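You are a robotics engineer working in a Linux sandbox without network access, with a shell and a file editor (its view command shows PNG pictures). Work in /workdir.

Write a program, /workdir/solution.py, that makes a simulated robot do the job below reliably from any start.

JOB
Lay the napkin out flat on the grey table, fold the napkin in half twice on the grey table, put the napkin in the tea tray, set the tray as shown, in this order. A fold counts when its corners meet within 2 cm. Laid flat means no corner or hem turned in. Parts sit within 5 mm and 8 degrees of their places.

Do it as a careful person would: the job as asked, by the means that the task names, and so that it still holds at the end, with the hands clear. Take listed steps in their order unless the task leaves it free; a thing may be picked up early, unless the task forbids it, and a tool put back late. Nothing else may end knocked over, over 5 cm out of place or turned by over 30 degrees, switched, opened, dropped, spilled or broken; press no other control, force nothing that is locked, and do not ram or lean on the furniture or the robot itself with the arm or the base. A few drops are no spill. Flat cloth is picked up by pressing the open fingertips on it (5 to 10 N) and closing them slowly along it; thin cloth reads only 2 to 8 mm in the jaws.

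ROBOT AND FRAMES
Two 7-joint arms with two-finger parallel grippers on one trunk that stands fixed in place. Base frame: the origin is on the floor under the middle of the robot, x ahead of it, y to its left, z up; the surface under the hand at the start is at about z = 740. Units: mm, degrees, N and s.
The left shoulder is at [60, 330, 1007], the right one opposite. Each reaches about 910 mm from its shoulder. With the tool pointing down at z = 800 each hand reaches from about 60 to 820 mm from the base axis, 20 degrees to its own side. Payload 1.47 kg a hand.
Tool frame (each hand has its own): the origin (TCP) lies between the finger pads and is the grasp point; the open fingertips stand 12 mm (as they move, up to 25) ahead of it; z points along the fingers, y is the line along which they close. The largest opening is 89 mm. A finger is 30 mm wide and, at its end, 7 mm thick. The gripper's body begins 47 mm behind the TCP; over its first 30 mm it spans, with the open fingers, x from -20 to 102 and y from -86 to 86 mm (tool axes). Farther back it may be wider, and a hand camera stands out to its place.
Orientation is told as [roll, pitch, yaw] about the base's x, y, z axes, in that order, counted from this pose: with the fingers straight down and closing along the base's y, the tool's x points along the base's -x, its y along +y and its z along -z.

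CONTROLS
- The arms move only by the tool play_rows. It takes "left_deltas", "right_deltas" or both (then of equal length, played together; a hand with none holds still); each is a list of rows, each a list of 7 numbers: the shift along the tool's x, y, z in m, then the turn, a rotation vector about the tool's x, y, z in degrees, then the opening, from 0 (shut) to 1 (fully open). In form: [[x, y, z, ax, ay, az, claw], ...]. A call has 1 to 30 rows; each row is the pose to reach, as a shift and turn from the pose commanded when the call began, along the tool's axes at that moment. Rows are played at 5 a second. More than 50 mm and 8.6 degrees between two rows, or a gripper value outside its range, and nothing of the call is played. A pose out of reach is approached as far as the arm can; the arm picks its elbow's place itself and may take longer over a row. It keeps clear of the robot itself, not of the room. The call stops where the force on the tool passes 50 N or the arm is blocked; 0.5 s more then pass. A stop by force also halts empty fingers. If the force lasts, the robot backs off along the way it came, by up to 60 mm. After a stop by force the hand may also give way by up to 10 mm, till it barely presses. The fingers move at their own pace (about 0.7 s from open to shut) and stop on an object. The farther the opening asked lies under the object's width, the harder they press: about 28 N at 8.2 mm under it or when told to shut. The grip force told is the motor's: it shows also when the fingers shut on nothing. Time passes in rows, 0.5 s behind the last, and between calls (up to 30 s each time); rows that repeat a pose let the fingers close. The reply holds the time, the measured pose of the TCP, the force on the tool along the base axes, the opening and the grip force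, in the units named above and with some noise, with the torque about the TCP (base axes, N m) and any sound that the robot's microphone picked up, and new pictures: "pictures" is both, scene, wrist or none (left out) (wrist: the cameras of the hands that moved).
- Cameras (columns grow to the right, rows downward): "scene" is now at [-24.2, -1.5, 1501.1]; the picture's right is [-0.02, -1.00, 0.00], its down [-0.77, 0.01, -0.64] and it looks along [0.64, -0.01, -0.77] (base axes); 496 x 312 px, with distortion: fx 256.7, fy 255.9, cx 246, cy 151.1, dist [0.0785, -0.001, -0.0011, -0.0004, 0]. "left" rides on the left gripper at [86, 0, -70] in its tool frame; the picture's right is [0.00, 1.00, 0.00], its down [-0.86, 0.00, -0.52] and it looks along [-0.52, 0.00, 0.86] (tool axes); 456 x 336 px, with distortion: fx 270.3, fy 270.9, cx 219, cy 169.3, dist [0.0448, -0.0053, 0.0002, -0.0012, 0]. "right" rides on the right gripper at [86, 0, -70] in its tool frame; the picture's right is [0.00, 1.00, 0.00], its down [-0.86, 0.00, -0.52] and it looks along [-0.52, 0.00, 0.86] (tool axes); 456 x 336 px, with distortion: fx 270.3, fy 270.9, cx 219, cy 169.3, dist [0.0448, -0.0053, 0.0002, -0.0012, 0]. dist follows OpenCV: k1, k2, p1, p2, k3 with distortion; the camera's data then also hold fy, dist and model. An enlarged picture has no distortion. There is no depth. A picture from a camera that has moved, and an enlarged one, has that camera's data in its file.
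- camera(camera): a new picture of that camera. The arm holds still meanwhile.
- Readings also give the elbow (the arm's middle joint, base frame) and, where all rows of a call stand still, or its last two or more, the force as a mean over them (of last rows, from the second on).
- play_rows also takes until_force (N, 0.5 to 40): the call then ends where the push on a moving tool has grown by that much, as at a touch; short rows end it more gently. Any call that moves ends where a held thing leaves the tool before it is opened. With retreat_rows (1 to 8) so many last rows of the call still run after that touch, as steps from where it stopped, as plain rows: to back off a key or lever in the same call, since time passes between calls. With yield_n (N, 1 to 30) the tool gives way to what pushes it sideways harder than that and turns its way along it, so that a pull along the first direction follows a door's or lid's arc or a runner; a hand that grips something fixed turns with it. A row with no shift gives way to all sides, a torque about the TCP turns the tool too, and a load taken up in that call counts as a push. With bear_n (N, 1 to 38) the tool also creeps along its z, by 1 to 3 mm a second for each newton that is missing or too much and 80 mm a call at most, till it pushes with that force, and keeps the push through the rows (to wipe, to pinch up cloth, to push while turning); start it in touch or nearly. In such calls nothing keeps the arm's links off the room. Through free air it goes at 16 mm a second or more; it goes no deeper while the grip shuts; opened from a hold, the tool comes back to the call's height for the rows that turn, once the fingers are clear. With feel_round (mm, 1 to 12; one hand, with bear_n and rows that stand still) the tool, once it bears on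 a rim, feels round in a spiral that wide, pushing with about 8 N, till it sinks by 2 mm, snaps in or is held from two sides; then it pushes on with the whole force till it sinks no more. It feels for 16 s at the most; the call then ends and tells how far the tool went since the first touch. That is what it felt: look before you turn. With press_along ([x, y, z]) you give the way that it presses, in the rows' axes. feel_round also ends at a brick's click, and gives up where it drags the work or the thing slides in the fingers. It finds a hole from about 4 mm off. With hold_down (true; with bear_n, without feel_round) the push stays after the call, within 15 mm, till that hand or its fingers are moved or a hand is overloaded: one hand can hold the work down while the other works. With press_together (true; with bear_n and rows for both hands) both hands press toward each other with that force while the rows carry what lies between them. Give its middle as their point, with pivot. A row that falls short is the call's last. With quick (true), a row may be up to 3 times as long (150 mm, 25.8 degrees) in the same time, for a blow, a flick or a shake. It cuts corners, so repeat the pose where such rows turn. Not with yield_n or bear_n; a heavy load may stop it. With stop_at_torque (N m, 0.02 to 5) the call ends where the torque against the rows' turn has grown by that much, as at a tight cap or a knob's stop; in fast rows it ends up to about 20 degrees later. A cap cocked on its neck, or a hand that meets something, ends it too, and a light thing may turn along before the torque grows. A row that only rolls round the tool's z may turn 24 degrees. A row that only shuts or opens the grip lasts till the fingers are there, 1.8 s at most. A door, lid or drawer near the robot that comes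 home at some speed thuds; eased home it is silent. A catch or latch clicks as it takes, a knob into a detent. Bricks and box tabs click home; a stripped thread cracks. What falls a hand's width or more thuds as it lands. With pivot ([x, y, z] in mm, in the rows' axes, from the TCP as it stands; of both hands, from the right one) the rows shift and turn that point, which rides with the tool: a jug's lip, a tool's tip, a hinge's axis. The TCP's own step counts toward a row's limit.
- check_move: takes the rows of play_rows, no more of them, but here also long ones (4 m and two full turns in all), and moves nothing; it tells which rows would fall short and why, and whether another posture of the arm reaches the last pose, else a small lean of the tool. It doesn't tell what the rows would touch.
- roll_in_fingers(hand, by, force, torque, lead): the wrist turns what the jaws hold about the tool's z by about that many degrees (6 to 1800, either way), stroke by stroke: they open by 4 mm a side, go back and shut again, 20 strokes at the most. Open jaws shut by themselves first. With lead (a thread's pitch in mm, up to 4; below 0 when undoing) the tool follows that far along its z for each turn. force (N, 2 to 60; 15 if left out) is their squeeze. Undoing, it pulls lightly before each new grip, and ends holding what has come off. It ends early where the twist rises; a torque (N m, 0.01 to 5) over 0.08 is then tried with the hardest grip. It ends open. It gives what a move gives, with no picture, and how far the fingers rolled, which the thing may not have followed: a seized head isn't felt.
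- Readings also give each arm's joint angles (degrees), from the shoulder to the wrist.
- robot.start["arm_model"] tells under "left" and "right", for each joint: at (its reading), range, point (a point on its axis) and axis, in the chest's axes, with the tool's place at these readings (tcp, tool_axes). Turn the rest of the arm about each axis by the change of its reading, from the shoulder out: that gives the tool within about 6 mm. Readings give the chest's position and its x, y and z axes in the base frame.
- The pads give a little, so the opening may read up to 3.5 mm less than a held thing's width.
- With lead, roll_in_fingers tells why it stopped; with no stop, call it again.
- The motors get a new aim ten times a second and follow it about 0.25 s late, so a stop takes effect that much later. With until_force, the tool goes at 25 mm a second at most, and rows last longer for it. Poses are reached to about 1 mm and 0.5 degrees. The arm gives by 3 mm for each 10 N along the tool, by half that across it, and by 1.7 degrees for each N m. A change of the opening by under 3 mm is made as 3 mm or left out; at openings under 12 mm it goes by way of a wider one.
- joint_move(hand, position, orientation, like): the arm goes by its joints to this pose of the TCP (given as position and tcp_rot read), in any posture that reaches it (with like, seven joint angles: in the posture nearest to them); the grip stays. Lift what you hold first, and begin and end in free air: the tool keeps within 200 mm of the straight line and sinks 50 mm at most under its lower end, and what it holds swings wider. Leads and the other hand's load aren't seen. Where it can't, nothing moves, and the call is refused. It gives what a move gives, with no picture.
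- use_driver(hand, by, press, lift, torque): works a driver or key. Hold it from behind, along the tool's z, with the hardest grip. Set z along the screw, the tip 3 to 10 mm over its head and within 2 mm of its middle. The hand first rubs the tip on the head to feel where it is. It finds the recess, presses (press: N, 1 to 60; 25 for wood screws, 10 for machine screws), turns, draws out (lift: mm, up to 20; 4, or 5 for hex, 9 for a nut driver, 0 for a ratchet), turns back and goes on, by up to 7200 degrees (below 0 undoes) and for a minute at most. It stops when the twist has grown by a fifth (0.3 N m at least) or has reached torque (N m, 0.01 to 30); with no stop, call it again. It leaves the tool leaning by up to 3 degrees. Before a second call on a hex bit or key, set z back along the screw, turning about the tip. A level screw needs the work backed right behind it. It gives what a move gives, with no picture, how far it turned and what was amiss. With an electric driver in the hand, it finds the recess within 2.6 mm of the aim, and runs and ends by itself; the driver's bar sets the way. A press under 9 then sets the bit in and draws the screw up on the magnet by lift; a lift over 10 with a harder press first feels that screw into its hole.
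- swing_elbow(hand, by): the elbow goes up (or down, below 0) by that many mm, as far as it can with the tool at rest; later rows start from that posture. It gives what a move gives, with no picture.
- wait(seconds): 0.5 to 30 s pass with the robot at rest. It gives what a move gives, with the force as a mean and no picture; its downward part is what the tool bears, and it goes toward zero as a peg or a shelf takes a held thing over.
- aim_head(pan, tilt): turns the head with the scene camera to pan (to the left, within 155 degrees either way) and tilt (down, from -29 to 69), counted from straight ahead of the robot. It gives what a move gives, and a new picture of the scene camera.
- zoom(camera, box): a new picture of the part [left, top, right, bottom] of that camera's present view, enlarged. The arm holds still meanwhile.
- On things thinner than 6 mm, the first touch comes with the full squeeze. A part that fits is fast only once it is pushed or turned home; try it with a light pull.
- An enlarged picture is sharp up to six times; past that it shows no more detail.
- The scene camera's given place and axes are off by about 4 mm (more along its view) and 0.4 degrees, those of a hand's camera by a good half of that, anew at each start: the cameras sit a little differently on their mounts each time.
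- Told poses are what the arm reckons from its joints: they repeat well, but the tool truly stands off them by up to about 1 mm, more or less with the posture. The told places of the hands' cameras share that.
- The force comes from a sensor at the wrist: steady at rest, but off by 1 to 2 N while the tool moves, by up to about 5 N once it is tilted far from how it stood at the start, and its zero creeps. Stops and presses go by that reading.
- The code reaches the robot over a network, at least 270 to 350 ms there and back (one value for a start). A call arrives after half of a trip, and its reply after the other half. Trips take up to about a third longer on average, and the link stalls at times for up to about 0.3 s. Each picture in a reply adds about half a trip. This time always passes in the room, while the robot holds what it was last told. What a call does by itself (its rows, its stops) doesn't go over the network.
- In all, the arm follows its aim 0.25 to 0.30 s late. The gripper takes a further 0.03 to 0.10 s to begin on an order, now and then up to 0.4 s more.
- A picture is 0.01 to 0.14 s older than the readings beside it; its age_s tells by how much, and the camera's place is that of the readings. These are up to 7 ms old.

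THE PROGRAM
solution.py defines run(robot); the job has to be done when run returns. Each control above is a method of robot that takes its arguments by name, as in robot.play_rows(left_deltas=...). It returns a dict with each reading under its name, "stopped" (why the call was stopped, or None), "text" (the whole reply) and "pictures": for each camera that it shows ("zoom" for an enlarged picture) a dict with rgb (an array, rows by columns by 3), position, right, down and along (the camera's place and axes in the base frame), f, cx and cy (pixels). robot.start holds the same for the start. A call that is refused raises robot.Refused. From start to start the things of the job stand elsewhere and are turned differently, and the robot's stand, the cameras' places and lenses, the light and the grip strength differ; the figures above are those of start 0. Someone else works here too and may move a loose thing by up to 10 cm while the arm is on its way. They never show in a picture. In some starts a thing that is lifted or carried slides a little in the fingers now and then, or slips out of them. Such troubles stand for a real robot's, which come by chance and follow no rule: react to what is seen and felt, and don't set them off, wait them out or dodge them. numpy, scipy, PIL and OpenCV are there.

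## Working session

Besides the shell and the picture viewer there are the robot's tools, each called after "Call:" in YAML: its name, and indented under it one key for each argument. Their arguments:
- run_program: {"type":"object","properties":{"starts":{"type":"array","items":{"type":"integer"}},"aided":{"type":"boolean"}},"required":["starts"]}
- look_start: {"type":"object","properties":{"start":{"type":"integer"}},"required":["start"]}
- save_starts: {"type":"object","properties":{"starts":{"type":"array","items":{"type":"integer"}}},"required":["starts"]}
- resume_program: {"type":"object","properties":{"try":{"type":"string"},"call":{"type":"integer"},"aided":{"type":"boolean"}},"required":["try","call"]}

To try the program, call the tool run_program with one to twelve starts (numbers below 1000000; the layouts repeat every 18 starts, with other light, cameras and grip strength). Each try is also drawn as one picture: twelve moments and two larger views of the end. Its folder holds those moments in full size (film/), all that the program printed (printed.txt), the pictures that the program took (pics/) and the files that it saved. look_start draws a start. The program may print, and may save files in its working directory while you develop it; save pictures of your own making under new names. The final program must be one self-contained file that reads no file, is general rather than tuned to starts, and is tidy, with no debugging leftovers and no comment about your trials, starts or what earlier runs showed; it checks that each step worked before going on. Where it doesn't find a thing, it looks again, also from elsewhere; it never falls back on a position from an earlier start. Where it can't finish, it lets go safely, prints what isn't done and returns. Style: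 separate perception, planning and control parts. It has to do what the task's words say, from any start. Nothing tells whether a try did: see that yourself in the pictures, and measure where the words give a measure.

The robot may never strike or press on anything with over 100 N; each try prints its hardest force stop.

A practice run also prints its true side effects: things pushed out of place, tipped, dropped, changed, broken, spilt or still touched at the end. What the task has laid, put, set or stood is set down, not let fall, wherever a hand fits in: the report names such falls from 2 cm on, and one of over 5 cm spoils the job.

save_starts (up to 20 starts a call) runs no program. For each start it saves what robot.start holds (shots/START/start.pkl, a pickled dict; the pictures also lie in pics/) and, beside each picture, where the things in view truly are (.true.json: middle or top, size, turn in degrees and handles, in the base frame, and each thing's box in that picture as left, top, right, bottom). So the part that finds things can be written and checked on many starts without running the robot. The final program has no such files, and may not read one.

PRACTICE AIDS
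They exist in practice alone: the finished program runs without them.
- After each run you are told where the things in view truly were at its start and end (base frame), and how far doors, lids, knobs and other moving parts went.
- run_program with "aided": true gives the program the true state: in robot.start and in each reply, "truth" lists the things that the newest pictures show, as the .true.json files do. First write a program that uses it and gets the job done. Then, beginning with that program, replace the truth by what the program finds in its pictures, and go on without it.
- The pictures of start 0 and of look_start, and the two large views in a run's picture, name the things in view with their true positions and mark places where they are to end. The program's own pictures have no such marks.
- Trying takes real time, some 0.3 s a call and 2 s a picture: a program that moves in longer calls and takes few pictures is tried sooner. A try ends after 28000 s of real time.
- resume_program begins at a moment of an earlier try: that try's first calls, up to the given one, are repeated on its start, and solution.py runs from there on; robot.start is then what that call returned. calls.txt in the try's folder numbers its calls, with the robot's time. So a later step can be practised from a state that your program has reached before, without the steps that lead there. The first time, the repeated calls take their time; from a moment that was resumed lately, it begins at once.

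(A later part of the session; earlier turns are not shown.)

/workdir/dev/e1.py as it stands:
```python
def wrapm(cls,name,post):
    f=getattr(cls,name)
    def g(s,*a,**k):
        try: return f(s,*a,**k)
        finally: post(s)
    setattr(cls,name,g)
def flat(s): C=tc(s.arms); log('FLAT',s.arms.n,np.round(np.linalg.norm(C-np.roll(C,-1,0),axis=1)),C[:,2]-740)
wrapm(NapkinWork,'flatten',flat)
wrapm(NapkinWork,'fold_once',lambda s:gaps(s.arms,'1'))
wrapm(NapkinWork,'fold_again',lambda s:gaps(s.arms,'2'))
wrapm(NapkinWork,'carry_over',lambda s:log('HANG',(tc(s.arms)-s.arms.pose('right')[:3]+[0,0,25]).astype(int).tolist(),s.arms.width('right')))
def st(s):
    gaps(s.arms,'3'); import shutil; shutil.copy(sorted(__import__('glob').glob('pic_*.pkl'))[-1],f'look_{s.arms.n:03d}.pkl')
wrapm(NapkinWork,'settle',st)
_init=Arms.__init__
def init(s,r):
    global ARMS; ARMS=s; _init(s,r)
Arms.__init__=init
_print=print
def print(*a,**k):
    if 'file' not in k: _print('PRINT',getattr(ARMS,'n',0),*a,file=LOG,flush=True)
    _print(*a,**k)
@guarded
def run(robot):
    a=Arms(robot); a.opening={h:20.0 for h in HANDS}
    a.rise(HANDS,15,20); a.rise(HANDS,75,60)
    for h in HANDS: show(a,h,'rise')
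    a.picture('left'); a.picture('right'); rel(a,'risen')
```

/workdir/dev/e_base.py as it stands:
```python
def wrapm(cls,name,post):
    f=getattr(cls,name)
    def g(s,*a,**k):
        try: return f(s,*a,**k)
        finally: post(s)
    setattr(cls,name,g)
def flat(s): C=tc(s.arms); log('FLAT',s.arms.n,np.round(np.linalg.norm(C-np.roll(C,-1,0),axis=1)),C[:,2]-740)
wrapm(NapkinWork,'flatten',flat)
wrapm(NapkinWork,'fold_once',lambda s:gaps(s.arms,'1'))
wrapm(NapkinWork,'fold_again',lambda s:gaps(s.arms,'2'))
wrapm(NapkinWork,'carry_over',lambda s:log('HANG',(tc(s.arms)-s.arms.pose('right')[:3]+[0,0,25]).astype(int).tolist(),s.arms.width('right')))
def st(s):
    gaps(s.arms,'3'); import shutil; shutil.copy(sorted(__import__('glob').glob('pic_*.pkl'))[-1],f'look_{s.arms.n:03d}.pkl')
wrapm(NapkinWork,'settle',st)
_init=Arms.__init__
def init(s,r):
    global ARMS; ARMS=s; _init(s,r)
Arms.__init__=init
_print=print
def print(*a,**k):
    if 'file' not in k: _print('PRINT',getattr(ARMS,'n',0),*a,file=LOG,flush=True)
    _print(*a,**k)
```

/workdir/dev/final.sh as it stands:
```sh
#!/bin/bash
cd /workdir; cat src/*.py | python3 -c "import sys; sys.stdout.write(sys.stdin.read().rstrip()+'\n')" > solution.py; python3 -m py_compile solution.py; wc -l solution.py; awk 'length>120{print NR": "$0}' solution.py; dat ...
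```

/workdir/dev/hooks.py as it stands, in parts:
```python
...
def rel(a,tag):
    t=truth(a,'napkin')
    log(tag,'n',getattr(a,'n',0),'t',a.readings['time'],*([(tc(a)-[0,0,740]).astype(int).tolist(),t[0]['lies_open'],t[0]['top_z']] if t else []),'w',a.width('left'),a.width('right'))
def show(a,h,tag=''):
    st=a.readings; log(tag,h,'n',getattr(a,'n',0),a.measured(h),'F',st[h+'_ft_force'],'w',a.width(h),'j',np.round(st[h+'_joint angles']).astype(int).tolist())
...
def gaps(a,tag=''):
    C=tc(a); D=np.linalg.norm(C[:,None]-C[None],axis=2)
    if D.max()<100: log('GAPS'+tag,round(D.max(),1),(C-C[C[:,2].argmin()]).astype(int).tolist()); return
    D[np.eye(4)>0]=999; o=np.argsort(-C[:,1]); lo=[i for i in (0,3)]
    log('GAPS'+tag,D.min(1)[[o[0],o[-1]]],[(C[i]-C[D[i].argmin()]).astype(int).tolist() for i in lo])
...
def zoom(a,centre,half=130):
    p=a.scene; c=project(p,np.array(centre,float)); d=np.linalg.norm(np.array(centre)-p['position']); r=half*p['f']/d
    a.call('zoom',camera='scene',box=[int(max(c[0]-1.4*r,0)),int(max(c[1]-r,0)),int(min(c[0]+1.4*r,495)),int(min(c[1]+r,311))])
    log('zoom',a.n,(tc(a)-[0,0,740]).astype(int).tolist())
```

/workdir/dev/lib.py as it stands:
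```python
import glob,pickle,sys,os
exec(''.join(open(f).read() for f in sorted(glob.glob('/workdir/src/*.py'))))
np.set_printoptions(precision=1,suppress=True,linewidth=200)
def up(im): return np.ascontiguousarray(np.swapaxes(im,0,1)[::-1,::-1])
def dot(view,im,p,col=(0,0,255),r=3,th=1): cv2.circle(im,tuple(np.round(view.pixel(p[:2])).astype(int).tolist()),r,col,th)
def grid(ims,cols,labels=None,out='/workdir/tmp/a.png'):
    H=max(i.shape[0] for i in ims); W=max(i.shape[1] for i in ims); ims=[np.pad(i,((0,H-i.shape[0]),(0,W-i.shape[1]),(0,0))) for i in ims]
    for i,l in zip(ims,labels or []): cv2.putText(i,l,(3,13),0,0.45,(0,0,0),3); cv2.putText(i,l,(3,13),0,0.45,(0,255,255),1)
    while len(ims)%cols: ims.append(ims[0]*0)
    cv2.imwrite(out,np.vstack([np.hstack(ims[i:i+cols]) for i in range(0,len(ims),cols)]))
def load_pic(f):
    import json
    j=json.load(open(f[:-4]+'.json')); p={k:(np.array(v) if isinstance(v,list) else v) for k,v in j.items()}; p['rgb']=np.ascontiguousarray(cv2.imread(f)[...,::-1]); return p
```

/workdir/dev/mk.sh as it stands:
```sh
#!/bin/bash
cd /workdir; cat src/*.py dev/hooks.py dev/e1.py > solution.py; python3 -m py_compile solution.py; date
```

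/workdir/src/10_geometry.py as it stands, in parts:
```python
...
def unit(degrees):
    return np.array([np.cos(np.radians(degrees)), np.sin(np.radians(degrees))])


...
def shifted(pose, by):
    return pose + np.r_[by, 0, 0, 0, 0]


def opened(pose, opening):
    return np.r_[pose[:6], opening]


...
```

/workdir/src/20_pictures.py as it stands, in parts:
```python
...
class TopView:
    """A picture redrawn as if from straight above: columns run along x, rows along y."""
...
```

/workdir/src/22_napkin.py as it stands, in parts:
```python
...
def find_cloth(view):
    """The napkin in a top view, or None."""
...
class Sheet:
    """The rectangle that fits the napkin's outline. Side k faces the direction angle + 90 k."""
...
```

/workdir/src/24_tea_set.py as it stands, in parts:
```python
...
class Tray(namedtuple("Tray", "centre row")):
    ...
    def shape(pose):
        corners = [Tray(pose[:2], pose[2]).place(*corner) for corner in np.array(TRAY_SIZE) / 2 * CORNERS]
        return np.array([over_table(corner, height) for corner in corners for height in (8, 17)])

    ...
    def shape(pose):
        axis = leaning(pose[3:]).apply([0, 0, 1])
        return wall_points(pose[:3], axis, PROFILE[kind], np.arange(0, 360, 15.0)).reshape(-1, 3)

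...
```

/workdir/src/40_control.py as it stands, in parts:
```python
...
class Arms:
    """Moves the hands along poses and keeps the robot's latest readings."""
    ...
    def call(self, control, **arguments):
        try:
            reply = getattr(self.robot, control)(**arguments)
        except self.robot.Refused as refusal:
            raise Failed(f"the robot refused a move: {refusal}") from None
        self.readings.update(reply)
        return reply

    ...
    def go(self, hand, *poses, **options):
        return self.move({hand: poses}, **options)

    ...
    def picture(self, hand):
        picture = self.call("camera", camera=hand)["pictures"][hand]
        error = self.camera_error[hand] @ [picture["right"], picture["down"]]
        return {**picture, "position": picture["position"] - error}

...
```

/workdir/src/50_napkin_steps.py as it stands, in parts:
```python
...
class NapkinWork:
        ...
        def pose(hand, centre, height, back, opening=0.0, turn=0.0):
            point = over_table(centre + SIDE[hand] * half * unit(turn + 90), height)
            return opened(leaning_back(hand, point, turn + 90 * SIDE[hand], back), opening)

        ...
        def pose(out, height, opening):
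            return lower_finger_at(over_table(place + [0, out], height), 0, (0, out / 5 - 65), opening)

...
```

```bash
cd /workdir && python3 - <<'EOF'
exec(open('/workdir/dev/lib.py').read())
d='runs/105_start437/pics/'
ims=[];L=[]
for n in ['077_left','095_left','106_left','119_left','125_left','133_left','157_right','332_right']:
    p=load_pic(d+n+'.png'); v=TopView(p,p['position'],420,fingers=True); c=find_cloth(v)
    if c is None: print(n,'none'); continue
    S=Sheet(c); print(n,S.size,S.worst_gap,np.round(S.bluntness,1),S.white_side)
    v=TopView(p,c.centre,170,1.0,748 if 'right' in n else 741); ims.append(up(v.rgb[:,:,::-1].copy())); L.append(n)
grid(ims,4,L)
EOF
```

```text
077_left [296.6 290.1] 5.012212842319559 [4.4 0.8 3.6 1.6] 2
095_left [147.5 294. ] 4.308567283934522 [ 1.5  1.8 -0.6  0.7] 2
106_left [146.2 290.4] 8.025214195701027 [ 4.8 -2.2  1.1 -1.3] 2
119_left [150.  149.3] 5.8359743342597055 [2.  2.6 5.8 1.4] 0
125_left [149.8 149. ] 6.071285990470072 [0.7 1.5 6.3 2. ] 0
133_left [148.6 151. ] 5.586064717063483 [1.  2.4 2.4 5.6] 1
157_right [153.  158.5] 6.42127146765506 [1.5 2.2 0.7 4.4] 0
332_right [152.8 158.5] 4.143507572932695 [0.7 2.3 1.3 4.3] 0
```

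View /workdir/tmp/a.png

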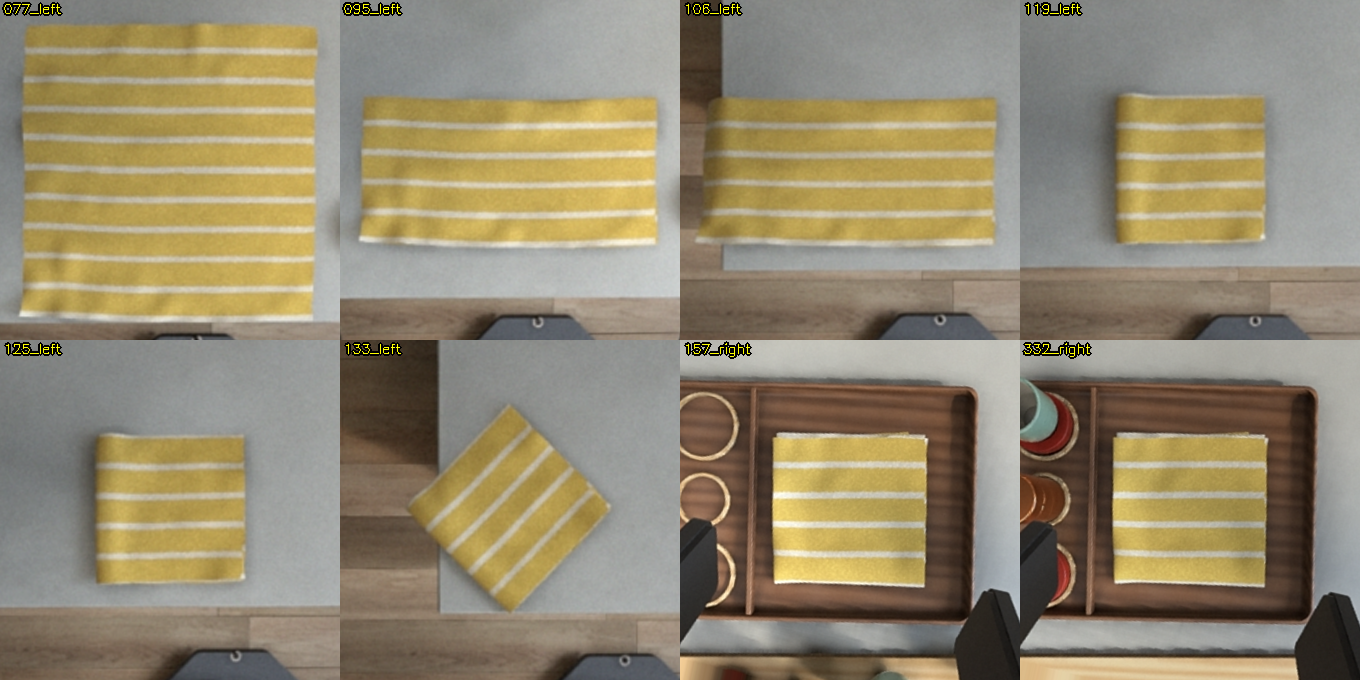

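```bash
cd /workdir && sed -n 74,128p runs/105_start437/calls.txt | tr '\n' ';'; echo; for r in $(ls -d runs/09* runs/08[5-9]*); do [ -f $r/log.txt ] && grep -h -E "GAPS[23]" $r/log.txt | sed "s|^|${r#runs/} |"; done | tail -60
cat > dev/e_s1.py <<'EOF'
@guarded
def run(robot):
    a=Arms(robot); rel(a,'now'); gaps(a,'')
EOF
cat dev/e_base.py dev/e_s1.py > dev/e1.py; bash dev/mk.sh
```

```text
74 168.9 s camera;75 172.0 s joint_move;76 172.3 s camera;77 176.4 s play_rows;78 180.2 s play_rows;79 181.3 s play_rows;80 183.1 s play_rows;81 187.0 s joint_move;82 188.6 s play_rows;83 188.9 s camera;84 192.9 s joint_move;85 194.4 s play_rows;86 196.9 s play_rows;87 200.7 s play_rows;88 203.2 s play_rows;89 208.4 s play_rows;90 211.5 s play_rows;91 214.2 s joint_move;92 215.6 s play_rows;93 215.9 s camera;94 218.5 s play_rows;95 220.0 s joint_move;96 220.4 s camera;97 222.9 s play_rows;98 224.8 s joint_move;99 225.1 s camera;100 228.3 s play_rows;101 231.9 s play_rows;102 233.0 s play_rows;103 234.3 s play_rows;104 236.5 s joint_move;105 237.9 s play_rows;106 238.2 s camera;107 242.2 s joint_move;108 243.7 s play_rows;109 246.3 s play_rows;110 250.0 s play_rows;111 252.5 s play_rows;112 255.6 s play_rows;113 258.8 s play_rows;114 262.3 s joint_move;115 263.8 s play_rows;116 268.9 s play_rows;117 271.8 s play_rows;118 274.5 s play_rows;119 279.1 s play_rows;120 279.4 s camera;121 281.8 s play_rows;122 287.5 s play_rows;123 290.3 s play_rows;124 293.9 s play_rows;125 296.5 s play_rows;126 296.8 s camera;127 298.9 s joint_move;128 299.2 s camera;
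089_start351 GAPS2 7.1 [[1, -3, 2], [3, 2, 4], [0, 0, 0], [1, 4, 1]]
089_start351 GAPS3 10.5 [[2, -7, 1], [0, 0, 0], [8, -3, 1], [-2, -6, 2]]
089_start351 GAPS3 9.5 [[3, -6, 1], [0, 0, 0], [8, -3, 1], [-1, -6, 2]]
089_start361 GAPS2 7.3 [[0, -3, 2], [1, -6, 4], [0, 0, 0], [-1, -6, 0]]
089_start361 GAPS3 11.4 [[0, 0, 0], [2, 9, 0], [-1, 5, 2], [-1, -2, 0]]
089_start361 GAPS3 11.4 [[0, 0, 0], [2, 9, 0], [-1, 5, 2], [-1, -2, 0]]
089_start362 GAPS2 9.1 [[1, -6, 1], [3, -7, 5], [0, 0, 0], [1, -6, 0]]
089_start362 GAPS3 9.9 [[4, -2, 3], [0, 0, 0], [8, 3, 5], [4, -2, 5]]
089_start362 GAPS3 9.1 [[3, -3, 3], [0, 0, 0], [7, 3, 5], [3, -3, 5]]
089_start363 GAPS2 6.2 [[1, -6, 1], [2, -3, 3], [0, 0, 0], [-1, -1, 2]]
089_start363 GAPS3 8.1 [[2, -7, 1], [0, 0, 0], [6, 0, 1], [4, -4, 1]]
089_start363 GAPS3 8.1 [[2, -7, 1], [0, 0, 0], [6, 0, 1], [4, -4, 1]]
089_start364 GAPS2 6.2 [[1, -3, 2], [1, -3, 4], [0, 0, 0], [-1, -6, 1]]
089_start364 GAPS3 9.1 [[0, 0, 0], [1, 7, 0], [1, 3, 2], [2, -2, 1]]
089_start364 GAPS3 9.1 [[0, 0, 0], [1, 7, 0], [1, 3, 2], [2, -2, 1]]
089_start365 GAPS2 9.3 [[0, 0, 0], [-1, 6, 7], [-1, 3, 0], [-2, 5, 0]]
089_start365 GAPS3 9.3 [[1, -9, 2], [0, 0, 0], [5, -3, 3], [0, -8, 3]]
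089_start365 GAPS3 9.3 [[1, -9, 2], [0, 0, 0], [5, -3, 3], [0, -8, 3]]
089_start366 GAPS2 [9.4 5.2] [[-2, -2, 9], [-1, -5, 1]]
089_start367 GAPS2 11.6 [[0, 0, 0], [2, -2, 3], [0, 9, 0], [1, -1, 0]]
089_start367 GAPS3 10.1 [[0, 0, 0], [1, 8, 0], [4, 7, 2], [0, -2, 1]]
089_start367 GAPS3 9.9 [[0, 0, 0], [1, 8, 0], [4, 8, 2], [0, -1, 1]]
089_start368 GAPS2 11.4 [[-2, -6, 8], [-1, -7, 9], [0, 0, 0], [1, -5, 6]]
089_start368 GAPS3 9.2 [[0, 0, 0], [0, 6, 0], [0, 6, 7], [-2, 1, 1]]
089_start368 GAPS3 9.2 [[0, 0, 0], [0, 6, 0], [0, 6, 7], [-2, 1, 1]]
089_start370 GAPS2 14.2 [[1, -10, 4], [1, -11, 9], [0, 0, 0], [0, -3, 1]]
089_start370 GAPS3 11.0 [[1, -3, 1], [0, 0, 0], [3, 3, 10], [0, -1, 10]]
089_start370 GAPS3 11.0 [[1, -3, 1], [0, 0, 0], [3, 3, 10], [0, -1, 10]]
089_start371 GAPS2 4.6 [[0, -2, 1], [2, 0, 4], [0, 0, 0], [0, 1, 0]]
089_start371 GAPS3 7.5 [[1, -3, 3], [0, 0, 0], [6, 2, 4], [1, -3, 4]]
089_start371 GAPS3 7.5 [[2, -3, 3], [0, 0, 0], [6, 2, 4], [1, -3, 4]]
089_start373 GAPS2 8.7 [[4, -1, 4], [6, -2, 6], [0, 0, 0], [1, -3, 0]]
089_start373 GAPS3 10.8 [[0, -5, 1], [0, 0, 0], [8, 1, 5], [0, -6, 7]]
089_start373 GAPS3 10.8 [[0, -5, 1], [0, 0, 0], [8, 1, 5], [0, -6, 7]]
090_start366 GAPS2 8.6 [[0, 0, 0], [2, 0, 4], [-1, 7, 0], [-2, 1, 0]]
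092_start379 GAPS2 11.9 [[-2, -11, 1], [2, -11, 4], [0, 0, 0], [-2, -7, 0]]
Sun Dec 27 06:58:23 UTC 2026
```

Call:
resume_program:
  try: "105_start437"
  call: 106
  aided: true

```text
start 437: the program ran to its end; ended at 239 s after 0 calls; force stops 0; side effects: none; picture: runs/106_start437/film.png
truly, at the start (base frame, mm): napkin middle [630.0, 164.0, 759.0], its own corners [[588.0, 214.0, 750.0], [688.0, 228.0, 746.0], [744.0, 111.0, 741.0], [573.0, 102.0, 743.0]], 33% lying open; grey table top [750.0, -235.0, 740.0], turned 90.0 degrees; tea tray top [684.0, -475.0, 745.0], turned -91.0 degrees; tea tray middle [685.0, -425.0, 749.0], turned -91.0 degrees; red saucer middle [502.0, -143.0, 747.0], turned -31.0 degrees; green tea beaker middle [492.0, -418.0, 774.0], turned -90.0 degrees; red saucer middle [492.0, -346.0, 756.0], turned -90.0 degrees; green tea beaker middle [503.0, -503.0, 774.0], turned -147.0 degrees; copper tea caddy middle [510.0, -636.0, 770.0], turned 136.0 degrees; cup board middle [492.0, -410.0, 744.0], turned -90.0 degrees
truly, at the end (base frame, mm): napkin middle [515.0, 289.0, 743.0], its own corners [[518.0, 191.0, 741.0], [513.0, 195.0, 749.0], [515.0, 190.0, 741.0], [514.0, 192.0, 742.0]], 27% lying open; grey table top [750.0, -235.0, 740.0], turned 90.0 degrees; tea tray top [684.0, -475.0, 745.0], turned -91.0 degrees; tea tray middle [685.0, -425.0, 749.0], turned -91.0 degrees; red saucer middle [502.0, -143.0, 747.0], turned -31.0 degrees; green tea beaker middle [492.0, -418.0, 774.0], turned -90.0 degrees; red saucer middle [492.0, -346.0, 756.0], turned -90.0 degrees; green tea beaker middle [503.0, -503.0, 774.0], turned -147.0 degrees; copper tea caddy middle [510.0, -636.0,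 770.0], turned 136.0 degrees; cup board middle [492.0, -410.0, 744.0], turned -90.0 degrees
```

```bash
cd /workdir && cat > dev/e_s1.py <<'EOF'
@guarded
def run(robot):
    a=Arms(robot); a.opening['right']=0.0; rel(a,'now'); gaps(a,''); show(a,'right')
    p=a.picture('right'); rel(a,'pic')
    a.scene=a.call('camera',camera='scene')['pictures']['scene']; zoom(a,[684,-475,760],150)
    w=a.pose('right'); back=unit(w[3]+90)
    for away,up in ((0,0),(0,0),(36,26),(28,100)):
        a.go('right',opened(shifted(w,[*away*back,up]),22),step=15); a.picture('right'); rel(a,f'{away} {up}'); gaps(a,'')
EOF
cat dev/e_base.py dev/e_s1.py > dev/e1.py; bash dev/mk.sh
```

```text
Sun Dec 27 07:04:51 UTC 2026
```

Call:
resume_program:
  try: "105_start437"
  call: 122
  aided: true

```text
start 437: the program ran to its end; ended at 309 s after 11 calls; force stops 0; side effects: none; picture: runs/107_start437/film.png
truly, at the start (base frame, mm): napkin middle [630.0, 164.0, 759.0], its own corners [[588.0, 214.0, 750.0], [688.0, 228.0, 746.0], [744.0, 111.0, 741.0], [573.0, 102.0, 743.0]], 33% lying open; grey table top [750.0, -235.0, 740.0], turned 90.0 degrees; tea tray top [684.0, -475.0, 745.0], turned -91.0 degrees; tea tray middle [685.0, -425.0, 749.0], turned -91.0 degrees; red saucer middle [502.0, -143.0, 747.0], turned -31.0 degrees; green tea beaker middle [492.0, -418.0, 774.0], turned -90.0 degrees; red saucer middle [492.0, -346.0, 756.0], turned -90.0 degrees; green tea beaker middle [503.0, -503.0, 774.0], turned -147.0 degrees; copper tea caddy middle [510.0, -636.0, 770.0], turned 136.0 degrees; cup board middle [492.0, -410.0, 744.0], turned -90.0 degrees
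truly, at the end (base frame, mm): napkin middle [682.0, -465.0, 748.0], its own corners [[756.0, -535.0, 747.0], [759.0, -516.0, 746.0], [751.0, -533.0, 749.0], [753.0, -537.0, 748.0]], 27% lying open; grey table top [750.0, -235.0, 740.0], turned 90.0 degrees; tea tray top [684.0, -475.0, 745.0], turned -91.0 degrees; tea tray middle [685.0, -425.0, 749.0], turned -91.0 degrees; red saucer middle [502.0, -143.0, 747.0], turned -31.0 degrees; green tea beaker middle [492.0, -418.0, 774.0], turned -90.0 degrees; red saucer middle [492.0, -346.0, 756.0], turned -90.0 degrees; green tea beaker middle [503.0, -503.0, 774.0], turned -147.0 degrees; copper tea caddy middle [510.0, -636.0, 770.0], turned 136.0 degrees; cup board middle [492.0, -410.0, 744.0], turned -90.0 degrees; tea tray leaflet middle [953.0, -158.0, 873.0], turned -84.0 degrees
```

```bash
cd /workdir && cat runs/107_start437/log.txt; ls runs/107_start437/pics; bash dev/final.sh
```

```text
now n 0 t 299.3 [[756, -535, 7], [759, -516, 6], [752, -533, 9], [753, -537, 8]] 0.24 795.0 w 30.1 2.9
GAPS 21.9 [[-3, -19, 1], [0, 0, 0], [-7, -17, 3], [-6, -21, 2]]
 right n 0 [ 686.9 -414.5  784.3    0.4    3.5  -45.1    0. ] F [0.7, -1.1, -0.6] w 2.9 j [16, 48, -14, 86, -44, 57, 34]
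pic n 1 t 299.3 [[756, -535, 7], [759, -516, 6], [752, -533, 9], [753, -536, 8]] 0.24 795.0 w 30.1 2.9
zoom 3 [[756, -535, 7], [759, -516, 6], [752, -533, 9], [753, -536, 8]]
0 0 n 5 t 301.9 [[756, -535, 7], [759, -516, 6], [751, -533, 9], [753, -536, 8]] 0.25 787.0 w 30.1 22.0
GAPS 21.0 [[-3, -19, 1], [0, 0, 0], [-8, -17, 3], [-6, -20, 2]]
0 0 n 7 t 303.5 [[756, -535, 7], [759, -516, 6], [751, -533, 9], [753, -536, 8]] 0.25 787.0 w 30.1 22.0
GAPS 21.0 [[-3, -19, 1], [0, 0, 0], [-8, -17, 3], [-6, -20, 2]]
36 26 n 9 t 305.4 [[756, -535, 7], [759, -516, 6], [751, -533, 9], [753, -537, 8]] 0.27 761.0 w 30.1 22.0
GAPS 21.9 [[-3, -19, 1], [0, 0, 0], [-8, -17, 3], [-6, -21, 2]]
28 100 n 11 t 308.0 [[756, -535, 7], [759, -516, 6], [751, -533, 9], [753, -537, 8]] 0.27 761.0 w 30.1 22.0
GAPS 21.9 [[-3, -19, 1], [0, 0, 0], [-8, -17, 3], [-6, -21, 2]]
156_right.json
156_right.png
157_scene.json
157_scene.png
158_zoom.json
158_zoom.png
160_right.json
160_right.png
162_right.json
162_right.png
164_right.json
164_right.png
166_right.json
166_right.png
1766 solution.py
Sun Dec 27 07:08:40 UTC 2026
```

```bash
cd /workdir && ls runs/*/pics/*zoom.png | head -8; ls tmp | head -60
```

```text
runs/003_start0/pics/001_zoom.png
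runs/003_start0/pics/002_zoom.png
runs/003_start0/pics/003_zoom.png
runs/003_start0/pics/004_zoom.png
runs/003_start0/pics/005_zoom.png
runs/003_start0/pics/006_zoom.png
runs/003_start0/pics/007_zoom.png
runs/004_start1/pics/003_zoom.png
a.png
b.png
copper.pkl
copper.py
ed.py
edge.py
pics.py
q.py
sc0.png
sc1.png
solution_059.py
solution_064.py
solution_076.py
solution_078.py
solution_091.py
solution_094.py
solution_099.py
solution_105.py
src_039
src_042
src_047
src_051
src_059
src_066
src_069
src_pinch
t.py
t10.py
t11.py
t2.py
t3.py
t4.py
t5.py
t6.py
t7.py
t8.py
t9.py
t_asym.py
t_l.py
t_tray.py
v1.py
v2.py
v3.py
v4.py
v5.py
v6.py
v7.py
v8.py
v9.py
```

```bash
cd /workdir && python3 - <<'EOF'
exec(open('/workdir/dev/lib.py').read())
fs=sorted(glob.glob('runs/003_start0/pics/*zoom.png'))
ims=[cv2.imread(f) for f in fs]; print([i.shape for i in ims])
grid([cv2.resize(i,None,fx=480/i.shape[1],fy=480/i.shape[1],interpolation=cv2.INTER_AREA) for i in ims[:6]],3,[f[-12:] for f in fs])
EOF
```

```text
[(312, 496, 3), (312, 496, 3), (312, 496, 3), (312, 496, 3), (334, 456, 3), (334, 456, 3), (334, 456, 3)]
```

View /workdir/tmp/a.png

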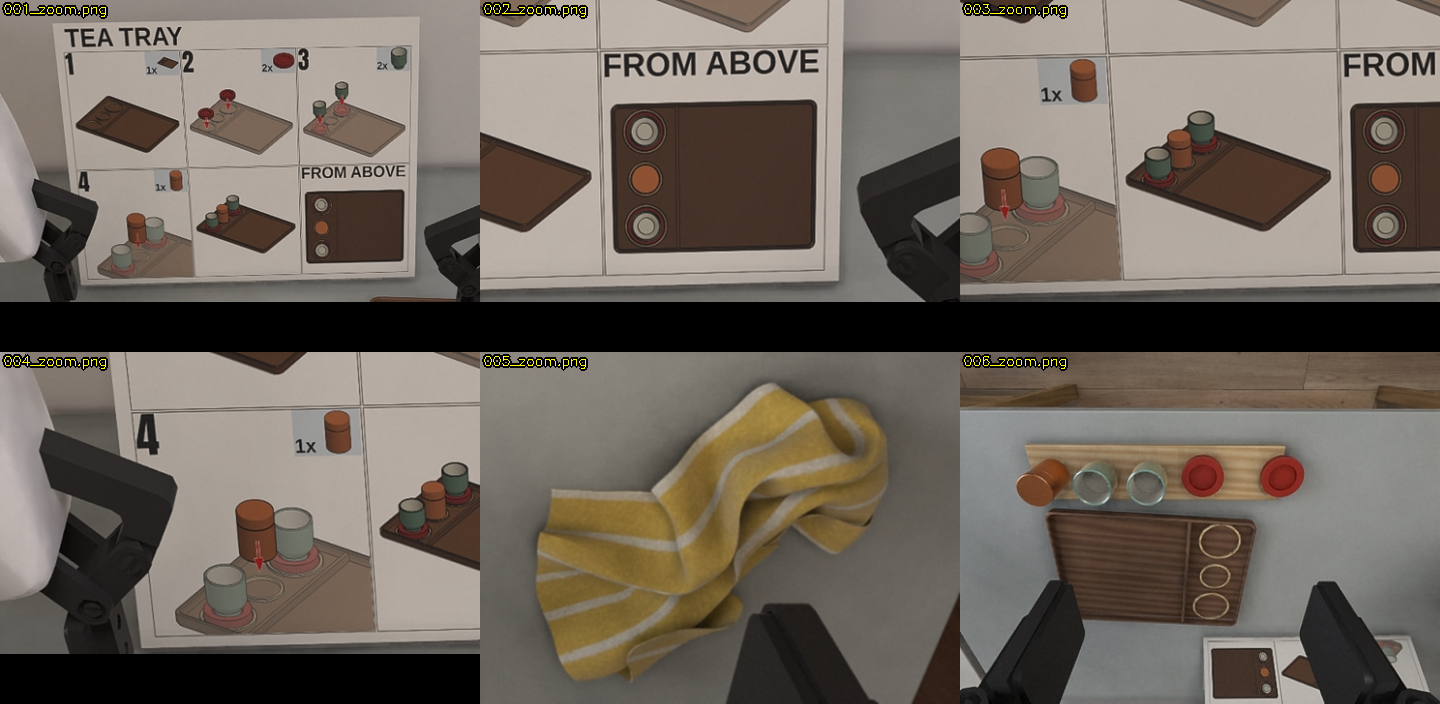

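```bash
cd /workdir && cmp solution.py tmp/solution_105.py && echo same
```

```text
same
```

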